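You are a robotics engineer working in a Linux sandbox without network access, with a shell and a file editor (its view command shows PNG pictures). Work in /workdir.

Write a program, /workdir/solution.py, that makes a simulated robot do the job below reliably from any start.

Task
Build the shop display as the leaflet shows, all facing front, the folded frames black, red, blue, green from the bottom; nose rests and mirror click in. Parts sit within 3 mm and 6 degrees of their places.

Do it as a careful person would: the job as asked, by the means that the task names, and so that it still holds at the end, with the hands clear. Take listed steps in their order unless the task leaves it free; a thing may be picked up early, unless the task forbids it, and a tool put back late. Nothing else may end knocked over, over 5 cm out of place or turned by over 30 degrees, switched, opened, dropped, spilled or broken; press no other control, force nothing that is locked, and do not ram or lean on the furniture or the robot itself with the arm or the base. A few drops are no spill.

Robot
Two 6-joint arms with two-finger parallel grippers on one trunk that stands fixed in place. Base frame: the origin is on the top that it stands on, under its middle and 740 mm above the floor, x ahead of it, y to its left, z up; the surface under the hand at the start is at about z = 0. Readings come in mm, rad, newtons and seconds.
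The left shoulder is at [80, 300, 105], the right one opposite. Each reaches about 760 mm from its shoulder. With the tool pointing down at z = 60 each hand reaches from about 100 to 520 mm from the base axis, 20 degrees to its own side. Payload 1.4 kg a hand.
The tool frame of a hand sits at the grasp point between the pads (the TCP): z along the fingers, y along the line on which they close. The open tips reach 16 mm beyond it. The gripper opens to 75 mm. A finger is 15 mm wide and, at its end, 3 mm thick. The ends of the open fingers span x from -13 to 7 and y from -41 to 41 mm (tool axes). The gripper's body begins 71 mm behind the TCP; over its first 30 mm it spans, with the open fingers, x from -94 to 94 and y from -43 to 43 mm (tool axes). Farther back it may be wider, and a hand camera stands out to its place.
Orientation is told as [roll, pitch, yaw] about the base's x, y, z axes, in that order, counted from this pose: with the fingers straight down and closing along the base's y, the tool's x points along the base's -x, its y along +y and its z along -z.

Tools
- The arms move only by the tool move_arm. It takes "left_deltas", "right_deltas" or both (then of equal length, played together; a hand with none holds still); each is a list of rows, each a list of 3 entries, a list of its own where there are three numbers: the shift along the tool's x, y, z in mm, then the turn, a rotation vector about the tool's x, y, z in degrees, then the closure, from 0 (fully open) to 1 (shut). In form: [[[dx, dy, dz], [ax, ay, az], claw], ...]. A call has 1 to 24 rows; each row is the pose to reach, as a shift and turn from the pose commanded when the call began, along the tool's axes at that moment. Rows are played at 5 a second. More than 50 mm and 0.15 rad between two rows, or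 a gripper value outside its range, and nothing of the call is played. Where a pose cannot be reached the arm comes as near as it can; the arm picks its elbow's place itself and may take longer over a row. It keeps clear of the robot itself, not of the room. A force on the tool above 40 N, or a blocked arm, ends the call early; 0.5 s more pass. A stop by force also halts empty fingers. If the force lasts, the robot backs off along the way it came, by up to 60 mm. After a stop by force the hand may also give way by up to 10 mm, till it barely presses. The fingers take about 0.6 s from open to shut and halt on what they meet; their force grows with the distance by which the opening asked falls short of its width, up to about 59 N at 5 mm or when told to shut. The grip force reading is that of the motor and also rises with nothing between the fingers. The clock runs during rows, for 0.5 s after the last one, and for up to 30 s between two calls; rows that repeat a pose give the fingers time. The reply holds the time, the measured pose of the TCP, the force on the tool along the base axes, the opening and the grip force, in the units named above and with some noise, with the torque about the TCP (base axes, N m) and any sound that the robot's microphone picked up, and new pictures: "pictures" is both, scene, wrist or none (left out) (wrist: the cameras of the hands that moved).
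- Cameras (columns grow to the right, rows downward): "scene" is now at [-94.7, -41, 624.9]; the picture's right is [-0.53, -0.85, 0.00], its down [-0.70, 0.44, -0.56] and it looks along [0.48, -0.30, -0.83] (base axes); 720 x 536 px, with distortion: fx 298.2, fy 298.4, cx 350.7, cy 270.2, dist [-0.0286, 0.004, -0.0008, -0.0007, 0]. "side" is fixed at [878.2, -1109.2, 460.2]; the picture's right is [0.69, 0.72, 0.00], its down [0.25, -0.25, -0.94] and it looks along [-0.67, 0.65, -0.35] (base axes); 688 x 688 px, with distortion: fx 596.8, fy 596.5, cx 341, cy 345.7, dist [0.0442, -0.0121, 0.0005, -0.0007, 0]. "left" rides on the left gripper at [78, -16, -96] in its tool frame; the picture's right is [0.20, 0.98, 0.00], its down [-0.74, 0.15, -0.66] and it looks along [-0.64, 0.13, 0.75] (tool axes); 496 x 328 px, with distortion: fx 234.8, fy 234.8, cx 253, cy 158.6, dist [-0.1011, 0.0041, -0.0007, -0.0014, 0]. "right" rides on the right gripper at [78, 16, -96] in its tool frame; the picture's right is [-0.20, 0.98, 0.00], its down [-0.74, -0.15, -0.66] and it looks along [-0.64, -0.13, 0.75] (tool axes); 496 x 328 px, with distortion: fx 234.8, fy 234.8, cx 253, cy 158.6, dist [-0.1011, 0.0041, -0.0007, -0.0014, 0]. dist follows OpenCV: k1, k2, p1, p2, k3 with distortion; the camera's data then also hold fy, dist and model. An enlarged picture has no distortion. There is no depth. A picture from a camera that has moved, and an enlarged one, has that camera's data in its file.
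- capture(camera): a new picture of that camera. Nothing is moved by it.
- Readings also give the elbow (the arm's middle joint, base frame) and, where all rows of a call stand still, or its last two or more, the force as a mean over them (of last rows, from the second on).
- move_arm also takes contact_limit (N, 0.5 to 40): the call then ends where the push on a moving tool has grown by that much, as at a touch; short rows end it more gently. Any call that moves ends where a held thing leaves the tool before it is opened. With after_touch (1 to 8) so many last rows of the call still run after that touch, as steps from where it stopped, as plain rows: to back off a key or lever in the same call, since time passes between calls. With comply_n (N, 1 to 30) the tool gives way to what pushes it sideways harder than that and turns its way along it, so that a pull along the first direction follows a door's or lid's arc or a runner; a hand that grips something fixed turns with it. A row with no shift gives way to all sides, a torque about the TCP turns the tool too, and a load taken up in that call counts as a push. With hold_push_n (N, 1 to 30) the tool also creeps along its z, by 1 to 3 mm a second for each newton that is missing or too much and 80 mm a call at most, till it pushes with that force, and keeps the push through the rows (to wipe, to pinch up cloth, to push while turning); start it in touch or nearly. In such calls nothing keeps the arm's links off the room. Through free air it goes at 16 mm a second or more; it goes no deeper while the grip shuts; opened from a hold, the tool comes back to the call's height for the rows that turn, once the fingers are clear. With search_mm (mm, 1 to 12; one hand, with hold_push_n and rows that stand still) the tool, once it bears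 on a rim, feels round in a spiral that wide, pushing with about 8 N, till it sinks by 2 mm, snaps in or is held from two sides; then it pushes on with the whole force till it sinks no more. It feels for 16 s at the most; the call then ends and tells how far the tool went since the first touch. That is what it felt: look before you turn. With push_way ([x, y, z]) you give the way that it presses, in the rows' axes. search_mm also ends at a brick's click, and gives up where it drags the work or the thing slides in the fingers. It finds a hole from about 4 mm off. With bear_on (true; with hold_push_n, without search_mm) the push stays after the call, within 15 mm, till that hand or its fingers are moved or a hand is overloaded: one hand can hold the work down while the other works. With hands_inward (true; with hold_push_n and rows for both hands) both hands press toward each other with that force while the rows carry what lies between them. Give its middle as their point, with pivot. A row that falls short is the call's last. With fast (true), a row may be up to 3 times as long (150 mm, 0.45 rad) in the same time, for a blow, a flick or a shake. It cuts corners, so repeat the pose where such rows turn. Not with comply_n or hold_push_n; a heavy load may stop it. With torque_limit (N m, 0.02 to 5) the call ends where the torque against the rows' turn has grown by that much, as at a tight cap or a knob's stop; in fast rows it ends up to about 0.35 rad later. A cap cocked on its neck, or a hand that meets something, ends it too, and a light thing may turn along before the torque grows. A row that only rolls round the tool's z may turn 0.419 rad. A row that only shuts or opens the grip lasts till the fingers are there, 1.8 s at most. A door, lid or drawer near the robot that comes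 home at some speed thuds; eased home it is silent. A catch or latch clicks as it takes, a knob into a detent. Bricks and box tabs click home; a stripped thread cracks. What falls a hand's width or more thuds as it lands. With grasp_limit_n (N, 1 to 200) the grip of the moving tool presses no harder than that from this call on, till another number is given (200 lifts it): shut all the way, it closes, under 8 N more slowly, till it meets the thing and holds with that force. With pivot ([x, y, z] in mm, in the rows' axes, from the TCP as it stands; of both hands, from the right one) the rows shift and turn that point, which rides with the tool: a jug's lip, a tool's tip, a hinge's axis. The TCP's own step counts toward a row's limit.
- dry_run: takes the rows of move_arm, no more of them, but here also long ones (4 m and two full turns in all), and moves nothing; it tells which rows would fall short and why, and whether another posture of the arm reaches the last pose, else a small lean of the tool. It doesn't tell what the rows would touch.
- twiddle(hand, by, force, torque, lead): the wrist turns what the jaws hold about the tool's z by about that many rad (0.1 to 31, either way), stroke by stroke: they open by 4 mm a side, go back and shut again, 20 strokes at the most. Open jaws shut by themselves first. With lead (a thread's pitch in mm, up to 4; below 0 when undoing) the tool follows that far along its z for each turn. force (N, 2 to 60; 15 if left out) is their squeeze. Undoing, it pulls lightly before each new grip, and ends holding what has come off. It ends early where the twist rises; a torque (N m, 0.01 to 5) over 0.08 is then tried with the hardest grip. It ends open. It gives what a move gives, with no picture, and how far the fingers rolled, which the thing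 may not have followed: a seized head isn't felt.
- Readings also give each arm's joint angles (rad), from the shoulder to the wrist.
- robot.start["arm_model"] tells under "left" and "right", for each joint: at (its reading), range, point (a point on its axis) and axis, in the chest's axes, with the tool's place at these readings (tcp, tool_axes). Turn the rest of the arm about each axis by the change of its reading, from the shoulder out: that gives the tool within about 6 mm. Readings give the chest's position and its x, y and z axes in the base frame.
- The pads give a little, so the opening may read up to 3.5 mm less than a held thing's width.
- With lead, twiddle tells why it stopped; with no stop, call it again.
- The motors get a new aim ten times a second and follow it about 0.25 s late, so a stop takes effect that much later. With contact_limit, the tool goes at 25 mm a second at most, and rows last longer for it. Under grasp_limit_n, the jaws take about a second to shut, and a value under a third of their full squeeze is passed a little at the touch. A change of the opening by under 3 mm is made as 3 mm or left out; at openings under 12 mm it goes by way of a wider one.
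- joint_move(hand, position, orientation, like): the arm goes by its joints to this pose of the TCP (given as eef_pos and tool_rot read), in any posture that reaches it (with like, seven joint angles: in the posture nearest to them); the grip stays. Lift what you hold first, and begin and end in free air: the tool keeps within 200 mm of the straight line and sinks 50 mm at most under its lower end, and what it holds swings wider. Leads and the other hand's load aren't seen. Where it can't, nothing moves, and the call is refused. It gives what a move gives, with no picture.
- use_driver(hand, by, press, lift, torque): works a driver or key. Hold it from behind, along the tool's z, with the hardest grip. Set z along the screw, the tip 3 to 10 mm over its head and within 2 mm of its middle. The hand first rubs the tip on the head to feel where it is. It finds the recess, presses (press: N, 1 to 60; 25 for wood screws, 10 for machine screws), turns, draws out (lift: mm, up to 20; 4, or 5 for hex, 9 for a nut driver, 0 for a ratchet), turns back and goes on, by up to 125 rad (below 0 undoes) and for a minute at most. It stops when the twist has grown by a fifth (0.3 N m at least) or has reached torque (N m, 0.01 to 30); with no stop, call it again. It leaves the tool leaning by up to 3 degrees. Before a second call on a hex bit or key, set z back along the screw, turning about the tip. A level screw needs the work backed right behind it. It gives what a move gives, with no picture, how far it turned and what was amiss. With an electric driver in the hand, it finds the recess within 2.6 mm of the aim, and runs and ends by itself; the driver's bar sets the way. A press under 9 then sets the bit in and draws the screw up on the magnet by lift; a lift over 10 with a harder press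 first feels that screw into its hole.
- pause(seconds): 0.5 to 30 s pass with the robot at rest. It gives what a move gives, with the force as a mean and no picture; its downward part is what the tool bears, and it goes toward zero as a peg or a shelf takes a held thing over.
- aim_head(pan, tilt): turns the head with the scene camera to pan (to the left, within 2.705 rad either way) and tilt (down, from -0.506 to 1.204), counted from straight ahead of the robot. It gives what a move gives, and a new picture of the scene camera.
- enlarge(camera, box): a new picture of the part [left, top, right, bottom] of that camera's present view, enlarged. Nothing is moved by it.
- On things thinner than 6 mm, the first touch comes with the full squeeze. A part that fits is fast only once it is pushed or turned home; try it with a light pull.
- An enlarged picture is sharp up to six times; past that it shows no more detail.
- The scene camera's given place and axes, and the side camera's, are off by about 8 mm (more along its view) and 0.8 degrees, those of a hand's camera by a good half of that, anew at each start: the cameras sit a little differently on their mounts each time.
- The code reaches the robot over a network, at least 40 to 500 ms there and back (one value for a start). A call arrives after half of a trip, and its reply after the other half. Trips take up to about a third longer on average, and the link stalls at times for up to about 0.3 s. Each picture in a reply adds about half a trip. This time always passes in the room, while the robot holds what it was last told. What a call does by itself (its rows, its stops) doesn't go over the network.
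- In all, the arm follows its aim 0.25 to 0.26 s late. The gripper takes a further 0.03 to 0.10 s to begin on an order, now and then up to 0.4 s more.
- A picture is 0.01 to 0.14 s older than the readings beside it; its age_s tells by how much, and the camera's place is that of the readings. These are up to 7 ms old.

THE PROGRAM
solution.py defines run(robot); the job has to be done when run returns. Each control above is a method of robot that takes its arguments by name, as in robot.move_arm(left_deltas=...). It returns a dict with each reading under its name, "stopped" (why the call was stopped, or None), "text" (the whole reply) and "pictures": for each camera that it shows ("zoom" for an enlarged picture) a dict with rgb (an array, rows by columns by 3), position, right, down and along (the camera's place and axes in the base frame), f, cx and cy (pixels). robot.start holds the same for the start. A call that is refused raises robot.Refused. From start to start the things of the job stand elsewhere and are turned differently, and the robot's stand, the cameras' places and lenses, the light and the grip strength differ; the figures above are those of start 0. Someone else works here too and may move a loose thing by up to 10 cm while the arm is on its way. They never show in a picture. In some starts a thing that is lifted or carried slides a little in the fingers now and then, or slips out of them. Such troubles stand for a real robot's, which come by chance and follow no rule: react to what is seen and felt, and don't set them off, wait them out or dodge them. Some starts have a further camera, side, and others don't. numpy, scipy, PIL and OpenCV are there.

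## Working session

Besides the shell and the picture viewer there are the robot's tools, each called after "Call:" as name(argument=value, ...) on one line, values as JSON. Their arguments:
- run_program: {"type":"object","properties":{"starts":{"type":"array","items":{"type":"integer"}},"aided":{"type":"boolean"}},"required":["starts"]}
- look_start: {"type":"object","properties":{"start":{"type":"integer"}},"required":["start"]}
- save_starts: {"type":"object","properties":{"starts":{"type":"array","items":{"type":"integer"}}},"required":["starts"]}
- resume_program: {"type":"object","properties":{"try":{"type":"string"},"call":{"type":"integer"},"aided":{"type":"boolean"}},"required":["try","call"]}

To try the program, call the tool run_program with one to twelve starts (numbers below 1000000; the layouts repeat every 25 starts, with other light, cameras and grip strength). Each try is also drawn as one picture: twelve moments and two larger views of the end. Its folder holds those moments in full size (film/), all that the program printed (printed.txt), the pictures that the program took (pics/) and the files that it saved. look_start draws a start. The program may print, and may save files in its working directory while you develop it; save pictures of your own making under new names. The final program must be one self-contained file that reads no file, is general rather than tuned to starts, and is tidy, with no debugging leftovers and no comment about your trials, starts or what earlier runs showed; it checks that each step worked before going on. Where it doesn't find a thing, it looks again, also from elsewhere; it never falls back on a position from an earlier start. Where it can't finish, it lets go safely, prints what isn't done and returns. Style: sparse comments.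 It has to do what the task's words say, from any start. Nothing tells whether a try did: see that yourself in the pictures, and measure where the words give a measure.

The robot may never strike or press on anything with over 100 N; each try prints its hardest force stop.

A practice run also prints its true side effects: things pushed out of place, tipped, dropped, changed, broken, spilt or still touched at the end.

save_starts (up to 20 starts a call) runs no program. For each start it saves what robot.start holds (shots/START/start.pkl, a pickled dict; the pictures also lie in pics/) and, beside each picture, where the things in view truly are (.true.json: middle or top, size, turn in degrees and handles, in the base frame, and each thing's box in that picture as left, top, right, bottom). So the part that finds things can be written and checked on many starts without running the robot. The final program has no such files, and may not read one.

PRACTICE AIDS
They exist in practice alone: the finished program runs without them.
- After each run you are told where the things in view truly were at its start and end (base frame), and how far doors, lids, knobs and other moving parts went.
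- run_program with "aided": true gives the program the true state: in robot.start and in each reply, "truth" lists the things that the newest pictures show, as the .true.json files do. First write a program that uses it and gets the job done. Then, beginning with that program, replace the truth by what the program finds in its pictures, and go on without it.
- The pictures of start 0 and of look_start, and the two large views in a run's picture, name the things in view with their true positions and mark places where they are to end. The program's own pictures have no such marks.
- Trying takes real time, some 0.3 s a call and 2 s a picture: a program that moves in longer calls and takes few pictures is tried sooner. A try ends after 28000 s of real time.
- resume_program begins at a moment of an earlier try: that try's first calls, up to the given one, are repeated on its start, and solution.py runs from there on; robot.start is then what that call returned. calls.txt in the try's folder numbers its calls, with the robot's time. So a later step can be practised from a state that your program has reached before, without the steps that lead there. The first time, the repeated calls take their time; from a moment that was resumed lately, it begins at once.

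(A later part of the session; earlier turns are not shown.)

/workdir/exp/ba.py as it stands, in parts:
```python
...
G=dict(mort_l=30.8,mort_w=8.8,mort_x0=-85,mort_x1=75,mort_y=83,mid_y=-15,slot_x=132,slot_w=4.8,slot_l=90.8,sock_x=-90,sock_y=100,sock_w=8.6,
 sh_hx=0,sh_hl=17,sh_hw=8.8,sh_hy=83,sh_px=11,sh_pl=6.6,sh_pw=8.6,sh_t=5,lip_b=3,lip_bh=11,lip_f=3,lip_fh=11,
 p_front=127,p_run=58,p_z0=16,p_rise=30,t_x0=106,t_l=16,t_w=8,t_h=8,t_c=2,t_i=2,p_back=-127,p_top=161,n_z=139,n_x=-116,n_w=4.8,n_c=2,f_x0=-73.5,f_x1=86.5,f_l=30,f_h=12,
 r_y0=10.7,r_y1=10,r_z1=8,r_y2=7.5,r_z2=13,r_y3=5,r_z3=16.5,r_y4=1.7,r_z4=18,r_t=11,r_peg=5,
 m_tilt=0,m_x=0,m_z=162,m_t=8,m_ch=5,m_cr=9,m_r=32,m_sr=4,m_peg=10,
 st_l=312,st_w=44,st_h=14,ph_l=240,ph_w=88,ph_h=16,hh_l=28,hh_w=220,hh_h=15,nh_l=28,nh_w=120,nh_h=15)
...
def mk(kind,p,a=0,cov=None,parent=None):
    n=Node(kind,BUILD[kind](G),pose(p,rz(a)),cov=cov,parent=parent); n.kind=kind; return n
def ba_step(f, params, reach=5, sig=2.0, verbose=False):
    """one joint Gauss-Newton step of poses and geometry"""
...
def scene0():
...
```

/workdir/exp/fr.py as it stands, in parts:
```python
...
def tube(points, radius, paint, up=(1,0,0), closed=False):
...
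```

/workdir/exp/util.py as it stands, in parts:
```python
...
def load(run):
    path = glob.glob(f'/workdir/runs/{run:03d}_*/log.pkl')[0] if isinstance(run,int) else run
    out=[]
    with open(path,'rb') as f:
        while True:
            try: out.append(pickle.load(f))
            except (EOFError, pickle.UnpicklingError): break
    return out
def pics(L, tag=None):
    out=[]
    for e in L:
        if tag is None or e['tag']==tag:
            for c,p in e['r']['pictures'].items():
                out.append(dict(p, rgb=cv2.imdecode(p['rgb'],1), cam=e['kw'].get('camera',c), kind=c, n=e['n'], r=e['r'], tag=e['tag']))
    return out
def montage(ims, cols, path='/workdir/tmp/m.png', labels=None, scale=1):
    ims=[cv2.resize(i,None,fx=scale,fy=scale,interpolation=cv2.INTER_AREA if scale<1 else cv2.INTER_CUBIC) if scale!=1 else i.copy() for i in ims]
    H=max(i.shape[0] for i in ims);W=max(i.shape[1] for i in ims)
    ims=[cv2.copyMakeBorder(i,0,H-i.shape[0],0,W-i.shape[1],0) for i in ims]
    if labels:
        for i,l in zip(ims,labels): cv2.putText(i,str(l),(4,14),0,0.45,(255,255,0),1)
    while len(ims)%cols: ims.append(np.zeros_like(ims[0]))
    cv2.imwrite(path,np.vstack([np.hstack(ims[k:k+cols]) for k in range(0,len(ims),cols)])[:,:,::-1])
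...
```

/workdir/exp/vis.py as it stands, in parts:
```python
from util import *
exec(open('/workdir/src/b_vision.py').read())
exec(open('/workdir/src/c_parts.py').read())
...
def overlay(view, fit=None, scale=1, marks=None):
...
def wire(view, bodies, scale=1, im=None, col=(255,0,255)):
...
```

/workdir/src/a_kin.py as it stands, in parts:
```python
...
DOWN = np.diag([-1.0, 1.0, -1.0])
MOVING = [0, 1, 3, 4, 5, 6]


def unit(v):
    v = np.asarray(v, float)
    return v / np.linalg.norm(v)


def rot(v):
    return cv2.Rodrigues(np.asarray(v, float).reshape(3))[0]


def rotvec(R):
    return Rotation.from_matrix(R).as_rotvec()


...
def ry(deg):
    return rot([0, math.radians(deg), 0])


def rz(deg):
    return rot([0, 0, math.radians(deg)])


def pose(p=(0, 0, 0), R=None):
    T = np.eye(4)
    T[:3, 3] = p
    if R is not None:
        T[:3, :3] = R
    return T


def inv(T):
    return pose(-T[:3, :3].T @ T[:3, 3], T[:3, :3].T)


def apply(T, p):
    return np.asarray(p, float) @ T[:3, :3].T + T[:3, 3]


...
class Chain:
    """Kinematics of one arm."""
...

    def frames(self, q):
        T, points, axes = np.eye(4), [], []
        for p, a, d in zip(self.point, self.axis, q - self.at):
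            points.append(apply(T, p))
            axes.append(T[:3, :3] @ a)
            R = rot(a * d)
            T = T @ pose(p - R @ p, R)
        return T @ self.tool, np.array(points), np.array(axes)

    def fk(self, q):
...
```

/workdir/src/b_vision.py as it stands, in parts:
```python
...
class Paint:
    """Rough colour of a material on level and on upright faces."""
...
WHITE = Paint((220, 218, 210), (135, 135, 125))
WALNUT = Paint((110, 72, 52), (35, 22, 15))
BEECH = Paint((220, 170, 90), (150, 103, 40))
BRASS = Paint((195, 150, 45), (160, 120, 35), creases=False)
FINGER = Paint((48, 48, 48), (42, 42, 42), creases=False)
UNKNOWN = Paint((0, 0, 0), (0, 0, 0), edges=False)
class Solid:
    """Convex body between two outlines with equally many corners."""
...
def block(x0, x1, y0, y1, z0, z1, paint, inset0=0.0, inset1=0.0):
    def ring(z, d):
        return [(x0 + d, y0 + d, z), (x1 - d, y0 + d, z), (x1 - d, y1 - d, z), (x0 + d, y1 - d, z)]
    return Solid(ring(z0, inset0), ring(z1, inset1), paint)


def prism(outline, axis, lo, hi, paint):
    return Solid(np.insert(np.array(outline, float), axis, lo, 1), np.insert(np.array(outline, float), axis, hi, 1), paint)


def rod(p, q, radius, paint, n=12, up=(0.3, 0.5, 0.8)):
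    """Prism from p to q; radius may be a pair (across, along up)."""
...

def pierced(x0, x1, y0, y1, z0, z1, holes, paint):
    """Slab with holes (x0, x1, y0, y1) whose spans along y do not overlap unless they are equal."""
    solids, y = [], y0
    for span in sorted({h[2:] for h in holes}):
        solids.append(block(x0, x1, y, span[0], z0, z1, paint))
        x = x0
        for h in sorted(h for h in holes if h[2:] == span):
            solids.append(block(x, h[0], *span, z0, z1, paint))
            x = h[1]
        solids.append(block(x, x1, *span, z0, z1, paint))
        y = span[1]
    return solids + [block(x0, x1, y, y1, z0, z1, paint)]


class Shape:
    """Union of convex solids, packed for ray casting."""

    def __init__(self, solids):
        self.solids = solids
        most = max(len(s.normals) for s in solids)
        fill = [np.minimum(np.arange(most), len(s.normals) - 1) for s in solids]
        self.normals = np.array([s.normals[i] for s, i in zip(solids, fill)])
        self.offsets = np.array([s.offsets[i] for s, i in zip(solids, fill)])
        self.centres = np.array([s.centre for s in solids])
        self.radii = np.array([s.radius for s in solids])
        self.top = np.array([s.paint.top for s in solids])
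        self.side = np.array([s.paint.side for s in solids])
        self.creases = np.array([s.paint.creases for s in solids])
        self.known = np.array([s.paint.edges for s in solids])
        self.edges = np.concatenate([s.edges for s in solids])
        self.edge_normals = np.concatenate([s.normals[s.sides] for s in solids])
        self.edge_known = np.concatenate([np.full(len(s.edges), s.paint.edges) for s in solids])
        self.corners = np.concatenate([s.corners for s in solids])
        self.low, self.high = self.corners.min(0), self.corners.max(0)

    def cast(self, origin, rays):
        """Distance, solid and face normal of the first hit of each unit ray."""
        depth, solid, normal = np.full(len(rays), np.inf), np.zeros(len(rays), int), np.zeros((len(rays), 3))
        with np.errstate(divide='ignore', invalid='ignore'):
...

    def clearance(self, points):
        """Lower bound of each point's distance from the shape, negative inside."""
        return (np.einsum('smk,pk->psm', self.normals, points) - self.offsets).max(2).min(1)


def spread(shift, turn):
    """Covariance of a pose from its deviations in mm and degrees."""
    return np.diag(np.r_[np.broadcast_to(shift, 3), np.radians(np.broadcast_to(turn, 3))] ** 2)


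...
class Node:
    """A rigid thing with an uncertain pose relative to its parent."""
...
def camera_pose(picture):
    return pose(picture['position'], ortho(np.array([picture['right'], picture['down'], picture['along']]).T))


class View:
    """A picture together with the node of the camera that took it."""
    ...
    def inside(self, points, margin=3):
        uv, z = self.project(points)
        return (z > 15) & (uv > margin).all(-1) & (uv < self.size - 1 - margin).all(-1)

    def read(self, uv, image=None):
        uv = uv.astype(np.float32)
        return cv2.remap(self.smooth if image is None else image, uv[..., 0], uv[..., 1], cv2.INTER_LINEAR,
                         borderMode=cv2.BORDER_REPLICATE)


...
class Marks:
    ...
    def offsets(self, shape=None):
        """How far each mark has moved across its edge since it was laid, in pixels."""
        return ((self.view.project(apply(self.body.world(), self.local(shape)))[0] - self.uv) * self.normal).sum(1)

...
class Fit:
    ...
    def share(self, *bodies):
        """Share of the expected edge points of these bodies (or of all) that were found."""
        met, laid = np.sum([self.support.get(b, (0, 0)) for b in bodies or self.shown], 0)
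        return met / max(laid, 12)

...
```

View /workdir/tmp/m.png

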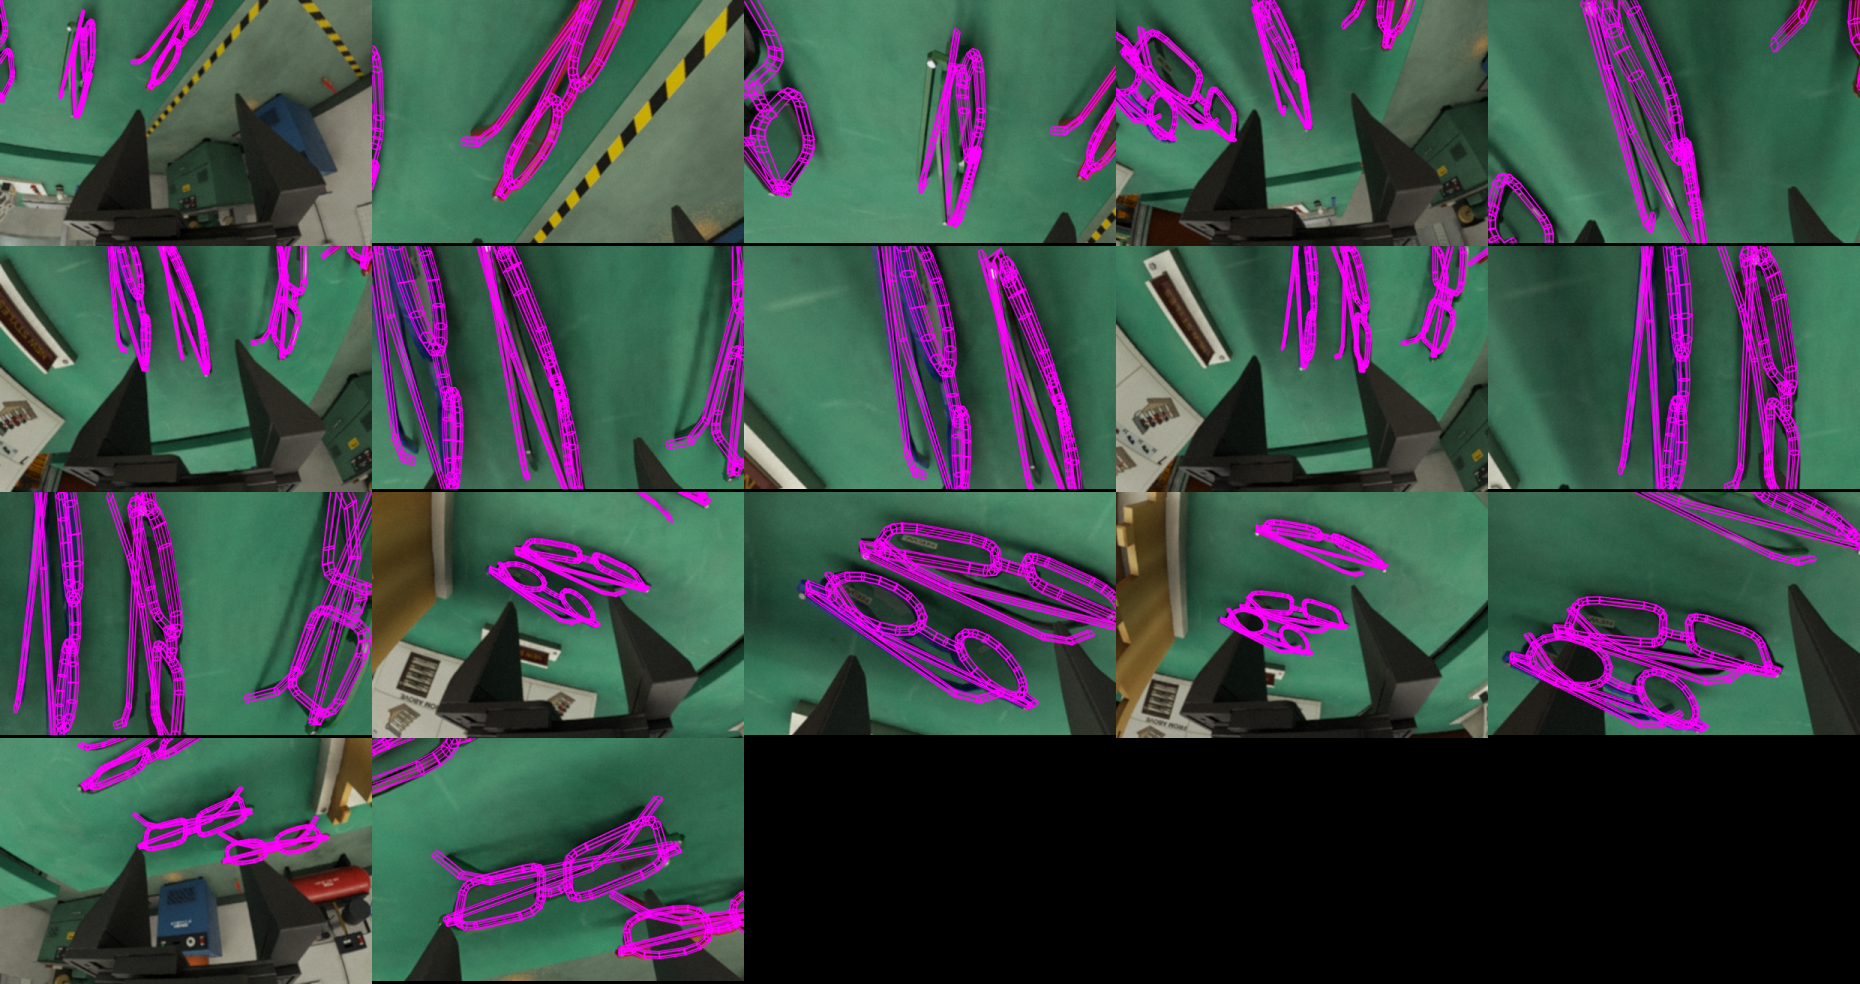

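```bash
cd /workdir/exp; cat > g7.py <<'E'
from fr import *
import time
L=load(6); P={p['n']:p for p in pics(L)}
c=Node('side',None,pickle.load(open('side6.pkl','rb')),cov=spread(1,.05))
S=scene0(); del S['panel0']
WT,FT=pickle.load(open('g6.pkl','rb'))
F={n:mk(n,np.array(p)+rz(a)@[4,0,0],a,cov=spread([2,.5,.3],[.2,1,.5])) for n,p,a in (('red',[434,-629,0],2),('green',[362,-717,0],4),('blue',[227,-694,0],-11),('black',[275,-717,0],5))}
B=list(F.values())+list(S.values())
V=[View(P[n],c) for n in (3,4,5,6)]
free=list(F.values()); cams=[]; hands=[]
for k,ns in enumerate(((66,67,68),(69,70),(71,72,73),(74,75,76),(77,78),(80,81),(82,83))):
    if k==0: continue
    w=Node('w',None,WT[k],cov=spread(5,1.5)); V+=[View(P[n],w) for n in ns]; cams.append(w)
f=Fit(V,B,free+[S['nh'],S['rack']],free+cams+[c])
params='sa sb sn sy se sz oa ob on oy oe oz ra rb rn ry re rz rr rd wrap ex ey hx hy ta tb t1 t2 t2z t3 t3z th tw bx'.split()
for r in (16,14,12,10,10,8,8,6,6,5,4,4):
    t=time.time(); ba_step(f,params,r,sig=1.5,verbose=r==4); print(r,round(f.share(),2),round(time.time()-t))
json.dump({k:G[k] for k in params},open('F.json','w'))
for k,b in F.items(): print(k,b.T[:3,3],np.degrees(rotvec(b.T[:3,:3])),f.share(b))
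pickle.dump(([w.T for w in cams],{k:b.T for k,b in F.items()}),open('g7.pkl','wb'))
montage([overlay(v,f) for v in V[:4]],2,path='/workdir/tmp/m2.png')
montage([overlay(v,f) for v in V[4:]],4,scale=.9)
E
python3 g7.py
```

```text
16 0.31 3
14 0.44 3
12 0.58 3
10 0.6 3
10 0.6 3
8 0.63 3
8 0.64 3
6 0.64 3
6 0.64 3
5 0.64 3
sa=25.85(0.04) sb=19.54(0.05) sn=3.62(0.04) sy=34.62(0.04) se=32.05(0.07) sz=30.57(0.09) oa=26.18(0.11) ob=18.20(0.11) on=2.56(0.05) oy=34.60(0.09) oe=32.12(0.12) oz=28.19(0.20) ra=24.69(0.06) rb=21.11(0.08) rn=2.09(0.02) ry=34.57(0.05) re=31.66(0.10) rz=33.30(0.13) rr=1.96(0.02) rd=2.31(0.02) wrap=3.99(0.05) ex=-5.14(0.17) ey=66.64(0.16) hx=-9.64(0.04) hy=65.89(0.12) ta=7.97(0.03) tb=-0.09(0.02) t1=100.49(0.24) t2=92.38(0.35) t2z=2.06(0.31) t3=120.98(0.15) t3z=2.34(0.08) th=2.57(0.01) tw=1.68(0.02) bx=1.05(0.07) rms 0.3753289295435517
4 0.64 3
sa=25.82(0.04) sb=19.43(0.05) sn=3.69(0.04) sy=34.62(0.04) se=31.94(0.07) sz=30.44(0.09) oa=26.15(0.11) ob=18.17(0.11) on=2.58(0.05) oy=34.61(0.09) oe=32.03(0.12) oz=28.08(0.20) ra=24.68(0.06) rb=21.09(0.08) rn=2.10(0.02) ry=34.58(0.05) re=31.61(0.10) rz=33.23(0.13) rr=1.94(0.02) rd=2.31(0.02) wrap=4.00(0.05) ex=-5.15(0.17) ey=66.65(0.16) hx=-9.65(0.04) hy=65.90(0.12) ta=7.97(0.03) tb=-0.09(0.02) t1=100.76(0.23) t2=92.35(0.33) t2z=2.00(0.29) t3=120.99(0.15) t3z=2.23(0.08) th=2.57(0.01) tw=1.68(0.02) bx=1.03(0.07) rms 0.3748637289220065
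4 0.64 3
red [ 438.78 -628.44    0.19] [-0.04 -0.48  1.66] 0.6324062877871826
green [ 366.13 -715.99    0.15] [-0.02 -0.52  4.23] 0.5978294573643411
blue [ 231.57 -694.72    0.26] [ -0.04  -0.53 -10.93] 0.6832453459294249
black [ 279.28 -716.57   -0.  ] [ 0.02 -0.29  5.4 ] 0.6153651115618661
```

View /workdir/tmp/m2.png

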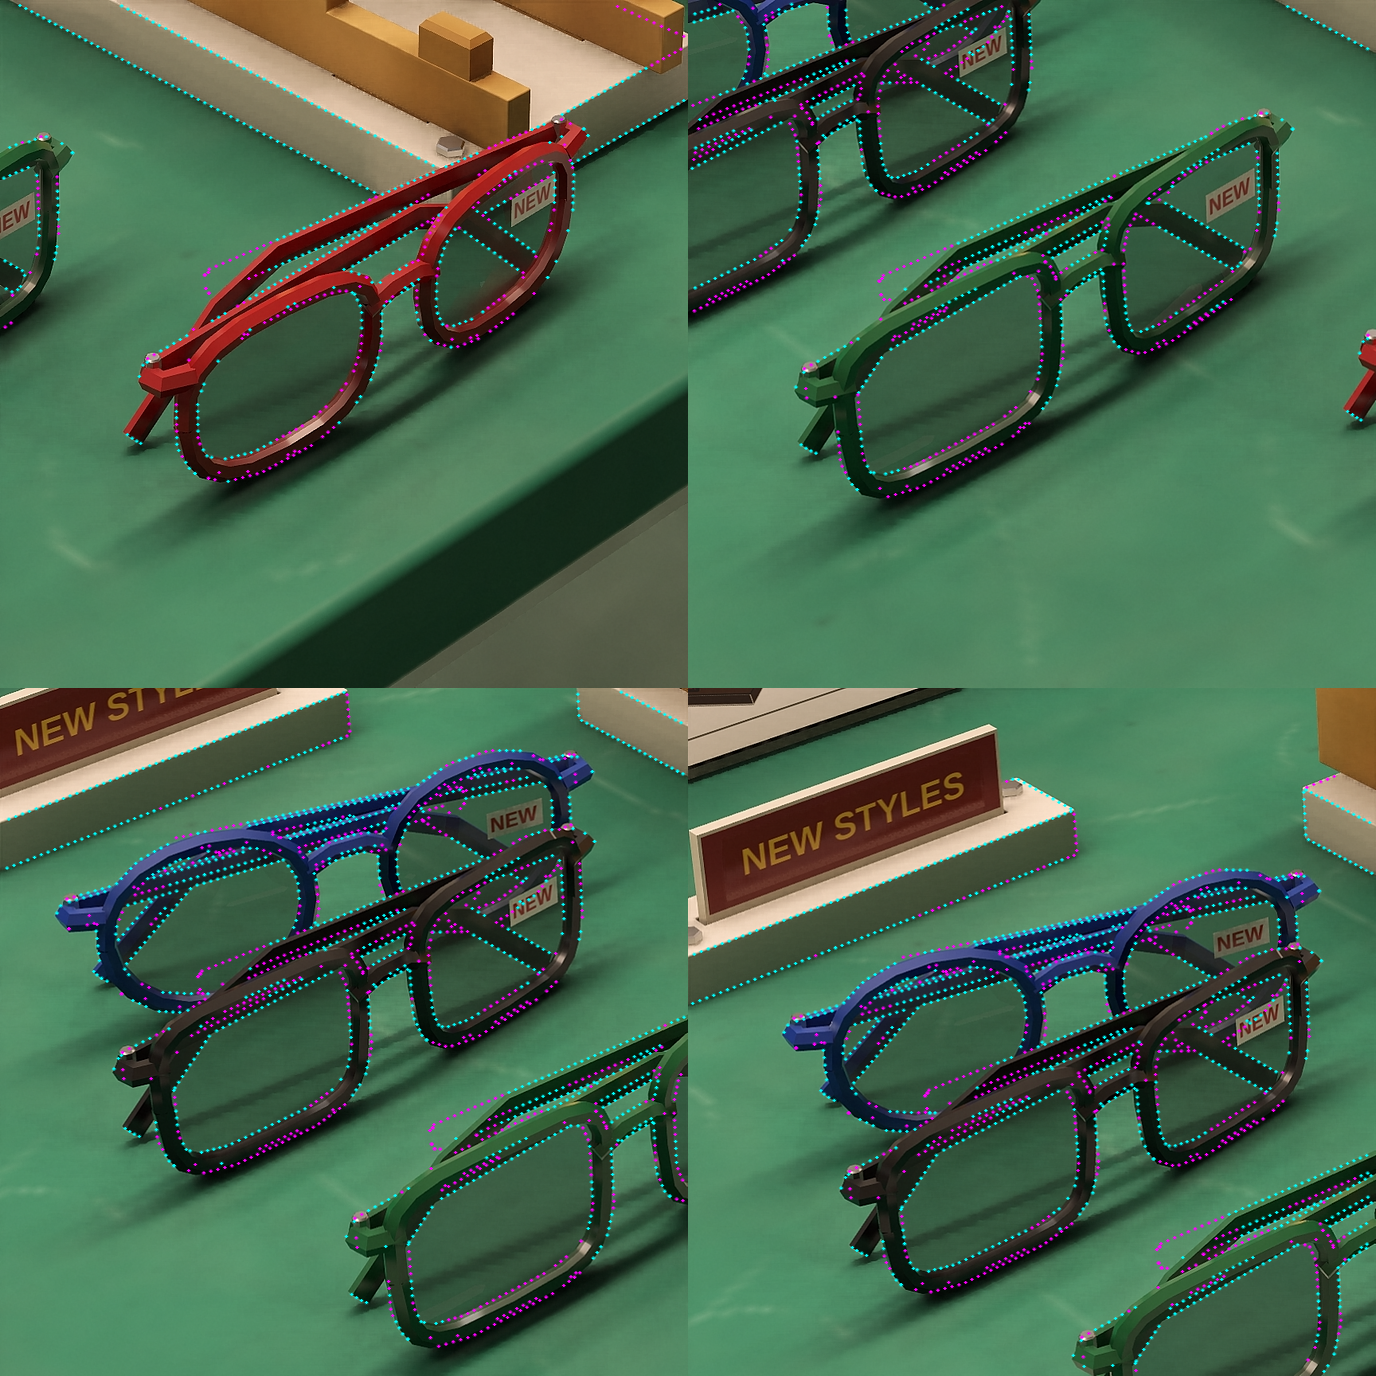

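```bash
cd /workdir/exp; sed -i 's/        soft = own\[:2\].all(0) \& ~creases\[:2\].any(0) \& (np.linalg.norm(self.contrast, axis=1) < 0.5)/        soft = own[:2].all(0) \& ~creases[:2].any(0)/' ../src/b_vision.py; grep -n "soft =" ../src/b_vision.py
python3 - <<'E'
import json
g=json.load(open('F.json')); g.update(t1=80,t2=99,t2z=9); json.dump(g,open('F.json','w'))
E
sed -i 's/WT,FT=pickle.load(open(.g6.pkl.,.rb.))/WT,FT=pickle.load(open("g7.pkl","rb")); WT=[0]+WT/; s/for r in (16,14,12,10,10,8,8,6,6,5,4,4)/for r in (12,10,10,8,8,6,6,5,4)/' g7.py; python3 g7.py
```

```text
264:        soft = own[:2].all(0) & ~creases[:2].any(0)
12 0.68 3
10 0.7 3
10 0.7 3
8 0.7 3
8 0.7 2
6 0.7 2
6 0.7 2
5 0.7 2
sa=25.73(0.04) sb=19.09(0.05) sn=3.86(0.05) sy=34.62(0.04) se=31.79(0.07) sz=30.42(0.10) oa=26.07(0.10) ob=17.49(0.10) on=2.75(0.06) oy=34.56(0.09) oe=31.76(0.12) oz=28.03(0.23) ra=24.65(0.06) rb=20.94(0.08) rn=2.13(0.03) ry=34.63(0.05) re=31.52(0.10) rz=33.04(0.15) rr=1.94(0.02) rd=2.33(0.02) wrap=3.95(0.05) ex=-5.01(0.17) ey=66.55(0.17) hx=-9.65(0.04) hy=66.12(0.12) ta=7.98(0.03) tb=-0.04(0.03) t1=81.72(0.32) t2=98.02(0.27) t2z=7.22(0.21) t3=121.23(0.15) t3z=2.09(0.08) th=2.60(0.01) tw=1.68(0.02) bx=0.97(0.07) rms 0.3607078138047306
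4 0.7 2
red [ 438.46 -628.36    0.25] [-0.02 -0.1   1.65] 0.7189973614775725
green [ 366.   -715.91    0.19] [-0.06 -0.42  4.23] 0.6457142857142857
blue [ 231.48 -694.62    0.31] [  0.02  -0.57 -10.96] 0.7180257510729614
black [ 279.21 -716.52    0.06] [ 0.01 -0.21  5.42] 0.7073025335320418
```

View /workdir/tmp/m.png

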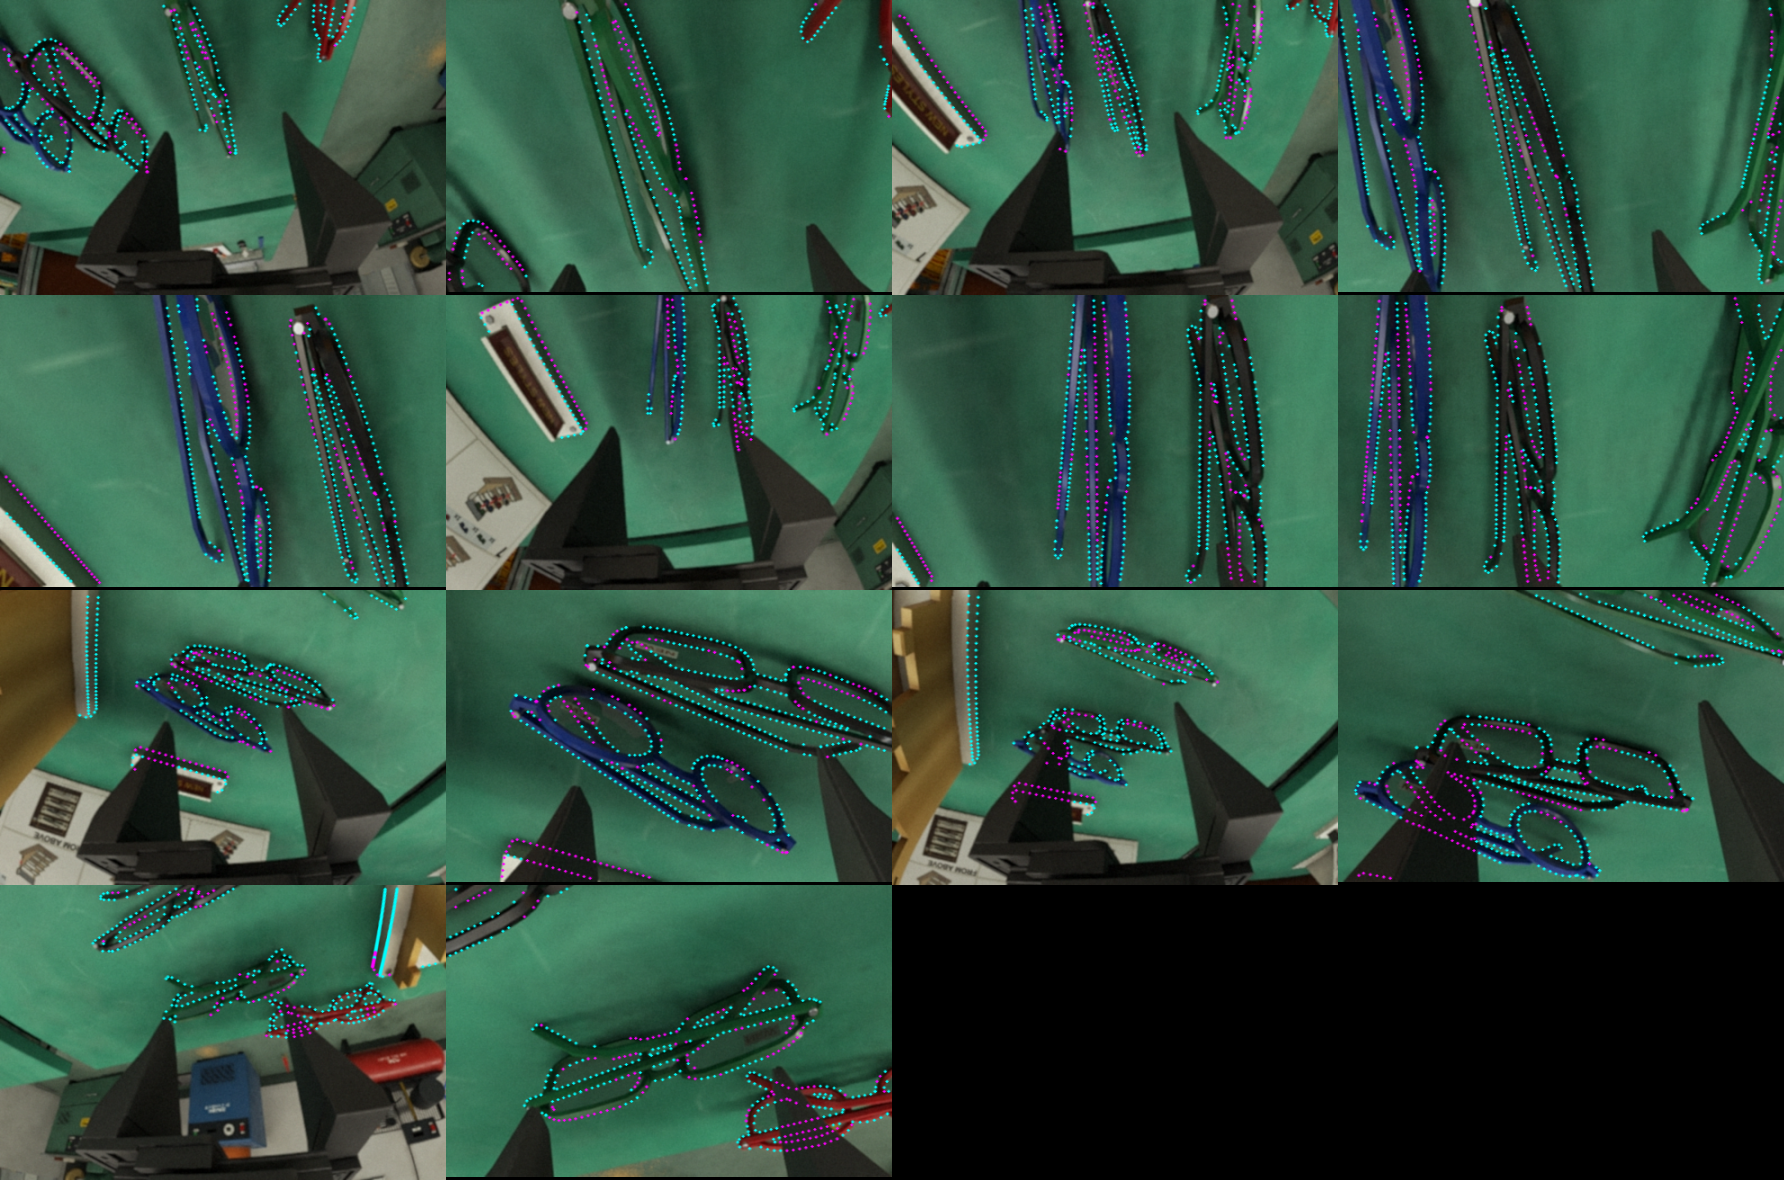

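```bash
cd /workdir; mkdir -p old; cp src/*.py old/; cat > src/c_parts.py <<'E'


# ---------------------------------------------------------------- the parts (mm; x to the front, z up)

MIDDLE = -15.0
PANEL_Y = 83.0
RUN, RISE = 58.0, 30.0
SLAB = 5.5
FRAME_COLOURS = ('black', 'red', 'blue', 'green')


def around(c, size):
    return c - size / 2, c + size / 2


def peg(x, length, width, z0, z1, paint, chamfer=1.5):
    """Upright peg from z0 to its chamfered end at z1."""
    span, neck = around(x, length) + around(0, width), z1 - math.copysign(chamfer, z1 - z0)
    return [block(*span, z0, neck, paint), block(*span, neck, z1, paint, 0, chamfer)]


def plinth_shape():
    holes = [around(x, 30.8) + around(MIDDLE + y, 8.8) for x in (-85, 75) for y in (-PANEL_Y, PANEL_Y)]
    holes += [around(132, 4.8) + around(MIDDLE, 90.8), around(-90, 8.6) + around(100, 8.6)]
    floor = block(-145, 145, -120, 120, -20, -12, Paint((40, 28, 22), WALNUT.side))
    return Shape(pierced(-145, 145, -120, 120, -12, 0, holes, WALNUT) + [floor], [block(-145, 145, -120, 120, -20, 0, WALNUT)])


def shelf_shape():
    holes = [around(2, 16.8) + around(y, 8.8) for y in (-PANEL_Y, PANEL_Y)] + [around(12, 6.6) + around(0, 8.6)]
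    lips = [block(-22, -19, -96, 96, SLAB, 10.4, WHITE), block(19.2, 22, -96, 96, SLAB, 10.4, BRASS)]
    return Shape(pierced(-22, 22, -96, 96, 0, SLAB, holes, WHITE) + lips, [block(-22, 22, -96, 96, 0, SLAB, WHITE)] + lips)


def panel_shape():
    solids = [block(-127, -105, -4, 4, 0, 139, BEECH)]
    for k in range(4):
        top = 16 + k * RISE
        solids += [block(69 - k * RUN, 127 - k * RUN, -4, 4, 0, top, BEECH)] + peg(107.1 - k * RUN, 16, 8, top, top + 10.2, BEECH, 1.4)
    for s in (-1, 1):
        outline = [(-116 + s * x, z) for x, z in ((11, 139), (2.4, 139), (2.4, 160), (3.5, 161), (11, 161))]
        solids.append(prism(outline, 1, -4, 4, BEECH))
    return Shape(solids + peg(-73.5, 30, 8, 0, -12, BEECH) + peg(86.5, 30, 8, 0, -12, BEECH))


def rest_shape():
    half = [(10.5, 0), (9.5, 9), (5.6, 14.9), (2, 18)]
    return Shape([prism(half + [(-y, z) for y, z in half[::-1]], 0, -5.5, 5.5, BRASS)] + peg(0, 6, 8, 0, -5, BRASS, 1))


MIRROR_DISC = pose([-9.35, 0, 159.2], ry(-14))


def mirror_shape():
    c, n = MIRROR_DISC[:3, 3], MIRROR_DISC[:3, 0]
    stand = [rod([0, 0, 0], [0, 0, 5.8], 8.65, BRASS, 16), rod([0, 0, 0], [0, 0, 128], 3.8, BRASS, 12)]
    disc = [rod(c - 3.65 * n, c + 3.65 * n, (21, 34.8), BRASS, 24, (0, 0, 1)), rod(c, c + 3.8 * n, (19, 32.8), UNKNOWN, 12, (0, 0, 1))]
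    return Shape(stand + disc + peg(0, 8, 8, 0, -10, BRASS))


def board_shape(width, height, face):
    y = width / 2
    return Shape([block(-2, 2, -y, y, 0, height, WHITE), block(-2.05, 2.05, 2 - y, y - 2, 2, height - 2, Paint(face, face))])


def holder_shape(length, width, height):
    return Shape([block(*around(0, length), *around(0, width), 0, height, WHITE)])


def frame_shape(half_width, half_height, squareness, bridge, top, side):
    """Folded spectacles; the origin lies under the bridge."""
    paint = Paint(top, side, creases=False)
    t = (np.arange(16) + 0.5) * math.pi / 8
    y, z = (np.sign(v) * np.abs(v) ** (2 / squareness) for v in (np.cos(t), np.sin(t)))
    y, z = 34.6 + half_width * y, 1.95 + half_height * (1 + z)
    inner, outer = 35.6 - half_width, 32.6 + half_width
    solids = tube([(0, -inner, bridge - 2), (1, -3, bridge), (1, 3, bridge), (0, inner, bridge - 2)], (1.95, 2.3), paint)
    for s, fold in ((1, 8), (-1, 0)):
        hinge, along = np.array([-9.65, s * 66.1, 31.7]), rz(fold) @ [0, -s, 0] * [-1, 1, 1]
        solids += tube(np.c_[-y ** 2 / 910, s * y, z], (1.95, 2.3), paint, closed=True)
        solids += tube([(-4, s * outer, 31.7), (-5, s * 66.5, 31.7), hinge], (2, 2.2), paint, (0, 0, 1))
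        solids += tube([hinge + d * along - [0, 0, drop] for d, drop in ((0, 0), (82, 0), (98, 7.2), (121, 29.6))], (2.6, 1.7), paint)
    outline = [(3.3, -12), (3.3, 12), (-2, 69), (-12, 69), (-28.5, -55), (-12, -69), (-2, -69)]
    return Shape(solids, [prism(outline, 2, 0, 2 * half_height + 4, paint)])


SHAPES = {
    'plinth': plinth_shape(), 'shelf': shelf_shape(), 'panel': panel_shape(), 'rest': rest_shape(), 'mirror': mirror_shape(),
    'header': board_shape(200, 70, (25, 35, 60)), 'plate': board_shape(90, 36, (75, 25, 22)),
    'rack': holder_shape(239, 88.6, 15.3), 'strip': holder_shape(316, 44, 13.3),
    'header holder': holder_shape(28, 220, 13.3), 'plate holder': holder_shape(28, 120, 13.3),
    'black': frame_shape(25.7, 19.1, 3.9, 30.4, (55, 48, 45), (25, 22, 20)),
    'red': frame_shape(26.1, 17.5, 2.75, 28, (185, 35, 28), (100, 20, 15)),
    'blue': frame_shape(24.7, 21, 2.1, 33, (50, 62, 150), (20, 25, 85)),
    'green': frame_shape(25.7, 19.1, 3.9, 30.4, (45, 112, 55), (18, 55, 28)),
}


# ---------------------------------------------------------------- the robot's own body

def finger_shape(s):
    """In the tool's axes, with the pad at y = 0."""
    cuts = ((16, -5.2, 6, 0.15, 3), (0.5, -17.6, 7, 0, 4.95), (-14.6, -30.8, 8.3, 0.85, 6.7), (-50, -63, 9.2, 2.75, 20.8))
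    rings = [[(back, s * a, z), (front, s * a, z), (front, s * b, z), (back, s * b, z)] for z, back, front, a, b in cuts]
    root = block(-100, 9.3, *sorted((s * 2, s * 25)), -66, -50, UNKNOWN)
    heel = prism([(-50, -32), (-100, -47), (-100, -50), (-50, -50)], 1, *sorted((s * 2, s * 12)), UNKNOWN)
    return Shape([Solid(a, b, FINGER) for a, b in zip(rings, rings[1:])] + [root, heel])


def hand_shape(s):
    return Shape([block(-98, 11, -43, 43, -82, -64, UNKNOWN), block(-98, -70, -15, 15, -106, -82, UNKNOWN),
                  rod([-44, 0, -82], [-44, 0, -190], 30, UNKNOWN, 8), rod([-20, 0, -122], [80, s * 16, -118], 5, UNKNOWN, 4),
                  rod([80, s * 16.4, -100], [96, s * 19.6, -119], 13, UNKNOWN, 4, (0, 1, 0))])


def link_shapes(base):
    """Shapes that ride on the first four joints, as they lie with the arm at REFERENCE."""
    def limb(*rods):
        return Shape([rod(base + p, base + q, r, UNKNOWN, 8) for p, q, r in rods])
    return [limb(([0, 0, 0], [0, 0, 70], 40), ([20, -45, 105], [20, 45, 105], 42)),
            limb(([20, 0, 105], [20, 0, 369], 33), ([20, -42, 369], [20, 42, 369], 40)),
            limb(([20, 0, 369], [50, 0, 440], 40), ([30, 0, 429], [265, 0, 429], 33)),
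            limb(([265, -42, 429], [265, 42, 429], 40), ([339, 0, 460], [339, 0, 535], 38), ([265, 0, 440], [339, 0, 490], 30))]
E
python3 - <<'E'
import re
p='/workdir/src/b_vision.py'; s=open(p).read()
s=s.replace('''def pierced(''','''def tube(points, radius, paint, up=(1, 0, 0), closed=False):
    """Six-sided bar through the points; radius is a pair (across, along up)."""
    points = np.array(points, float)
    ends = np.pad(points, ((1, 1), (0, 0)), 'wrap' if closed else 'edge')
    a, rings = np.arange(6) * math.pi / 3, []
    for p, along in zip(points, ends[2:] - ends[:-2]):
        u = unit(np.cross(along, up))
        rings.append(p + np.outer(np.sin(a) * radius[0] / 0.866, u) + np.outer(np.cos(a) * radius[1], unit(np.cross(u, along))))
    return [Solid(a, b, paint) for a, b in zip(rings, rings[1:] + rings[:closed])]


def pierced(''')
s=s.replace('''    """Union of convex solids, packed for ray casting."""

    def __init__(self, solids):
        self.solids = solids
''','''    """Union of convex solids, packed for ray casting; a simpler hull may stand in for it in collision checks."""

    def __init__(self, solids, hull=None):
        self.hull = Shape(hull) if hull else self
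''')
s=s.replace('''        self.low, self.high = self.corners.min(0), self.corners.max(0)
''','''        self.low, self.high = self.corners.min(0), self.corners.max(0)
        self.middle, self.radius = (self.low + self.high) / 2, np.linalg.norm(self.high - self.low) / 2
        points = np.concatenate([np.linspace(a, b, int(np.linalg.norm(b - a) / 6) + 2) for a, b in self.edges])
        self.points = points[np.unique(np.round(points / 2), axis=0, return_index=True)[1]]
''')
s=s.replace('''    def clearance(self, points):
        """Lower bound of each point's distance from the shape, negative inside."""
        return (np.einsum('smk,pk->psm', self.normals, points) - self.offsets).max(2).min(1)
''','''    def clearance(self, points, most):
        """Lower bound of the least distance from the points to the shape, negative inside."""
        points = points[((points > self.low - most) & (points < self.high + most)).all(1)]
        planes = points @ self.normals.reshape(-1, 3).T - self.offsets.ravel()
        return planes.reshape(len(points), *self.offsets.shape).max(2).min(initial=most)


def distance(these, those, most):
    """Least distance, up to most, between two lists of (shape, pose); the bench counts among those."""
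    least = min([most] + [(a.hull.corners @ A[2, :3]).min() + A[2, 3] for a, A in these])
    middles = [np.array([apply(T, s.middle) for s, T in group]).reshape(-1, 3) for group in (these, those)]
    radii = [np.array([s.radius for s, _ in group]) for group in (these, those)]
    near = np.linalg.norm(middles[0][:, None] - middles[1], axis=2) < radii[0][:, None] + radii[1] + most
    for i, j in zip(*np.nonzero(near)):
        a, b, T = these[i][0].hull, those[j][0].hull, inv(those[j][1]) @ these[i][1]
        corners = apply(T, a.corners)
        if (corners.min(0) < b.high + least).all() and (corners.max(0) > b.low - least).all():
            least = min(least, b.clearance(apply(T, a.points), most), a.clearance(apply(inv(T), b.points), most))
        if least <= 0:
            break
    return least
''')
open(p,'w').write(s)
p='/workdir/src/a_kin.py'; s=open(p).read()
s=s.replace('''    def frames(self, q):
        T, points, axes = np.eye(4), [], []
        for p, a, d in zip(self.point, self.axis, q - self.at):
            points.append(apply(T, p))
            axes.append(T[:3, :3] @ a)
            R = rot(a * d)
            T = T @ pose(p - R @ p, R)
        return T @ self.tool, np.array(points), np.array(axes)
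''','''    def links(self, q):
        """How each link has moved from where it lies at the model's own readings."""
        T, links = np.eye(4), []
        for p, a, d in zip(self.point, self.axis, q - self.at):
            R = rot(a * d)
            T = T @ pose(p - R @ p, R)
            links.append(T)
        return np.array(links)

    def frames(self, q):
        links = self.links(q)
        turn = links[:, :3, :3]
        return links[5] @ self.tool, np.einsum('jab,jb->ja', turn, self.point) + links[:, :3, 3], np.einsum('jab,jb->ja', turn, self.axis)
''')
s=s.replace("MOVING = [0, 1, 3, 4, 5, 6]\n","MOVING = [0, 1, 3, 4, 5, 6]\nREFERENCE = np.array([0, 0, math.pi / 2, 0, math.pi / 2, 0])\n")
open(p,'w').write(s)
E
cd exp; cat > r1.py <<'E'
from vis import *
import time
st=pickle.load(open('/workdir/shots/0/start.pkl','rb'))
class A:
    def __init__(s,side):
        s.c=Chain(st['arm_model'][side],np.array(st['chest position'])); s.sign=1 if side=='right' else -1
        s.L=link_shapes(s.c.point[0]*[1,1,0]); s.ref=[inv(T) for T in s.c.links(REFERENCE)]
        s.hand=hand_shape(s.sign); s.f=[finger_shape(1),finger_shape(-1)]
    def parts(s,q,op):
        L=s.c.links(q); T=L[5]@s.c.tool
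        return [(s.L[i],L[i]@s.ref[i]) for i in range(4)]+[(s.hand,T),(s.f[0],T@pose([0,op/2,0])),(s.f[1],T@pose([0,-op/2,0]))]
R,Lf=A('right'),A('left')
def display(P,upto):
    out=[(SHAPES['plinth'],P)]
    out+=[(SHAPES['panel'],P@pose([-11.5,MIDDLE+y,0])) for y in (-83,83)]
    for k in range(4):
        if upto>k: out.append((SHAPES['shelf'],P@pose([93.6-58*k,MIDDLE,16+30*k])))
        if upto>4+k: out.append((SHAPES['rest'],P@pose([105.6-58*k,MIDDLE,21.5+30*k])))
    if upto>8: out.append((SHAPES['header'],P@pose([-127.5,MIDDLE,139])))
    if upto>9: out.append((SHAPES['mirror'],P@pose([-90,100,0])))
    return out
FIX=[(SHAPES['strip'],pose([280,95,0])),(SHAPES['header holder'],pose([115,-65,0])),(SHAPES['rack'],pose([285,-530,0]))]
POLE=(Shape([rod([0,0,0],[0,0,60],48,UNKNOWN,8),rod([0,0,60],[-60,0,600],25,UNKNOWN,8)]),np.eye(4))
if __name__=='__main__':
    ims=[]
    for cam in ('side','scene'):
        p=st['pictures'][cam]; v=View(p,Node('c',None,camera_pose(p)))
        B=[Node('x',s,T) for a,sd in ((R,'right'),(Lf,'left')) for s,T in a.parts(np.array(st[sd+'_joint angles'])[MOVING],75)]+[Node('p',*POLE)]
        im=wire(v,B,2.5); ims.append(im[150:1100,650:1720] if cam=='side' else im[100:1340,:1200])
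    montage(ims,2,scale=.85)
    print({k:len(s.hull.points) for k,s in SHAPES.items()},[len(s.points) for s,_ in R.parts(REFERENCE,75)])
    q=np.array(st['right_joint angles'])[MOVING]; D=display(pose([300,-330,20]),10)
    t=time.time()
    for i in range(20): d=distance(R.parts(q-[0,.1,0,0,0,0],75)[1:],D,20)
    print(d,(time.time()-t)/20)
E
python3 r1.py
```

```text
{'plinth': 372, 'shelf': 368, 'panel': 634, 'rest': 60, 'mirror': 498, 'header': 364, 'plate': 176, 'rack': 228, 'strip': 252, 'header holder': 176, 'plate holder': 112, 'black': 157, 'red': 150, 'blue': 157, 'green': 157} [400, 640, 584, 592, 568, 248, 248]
7.845359691815446 0.0011552929878234862
```

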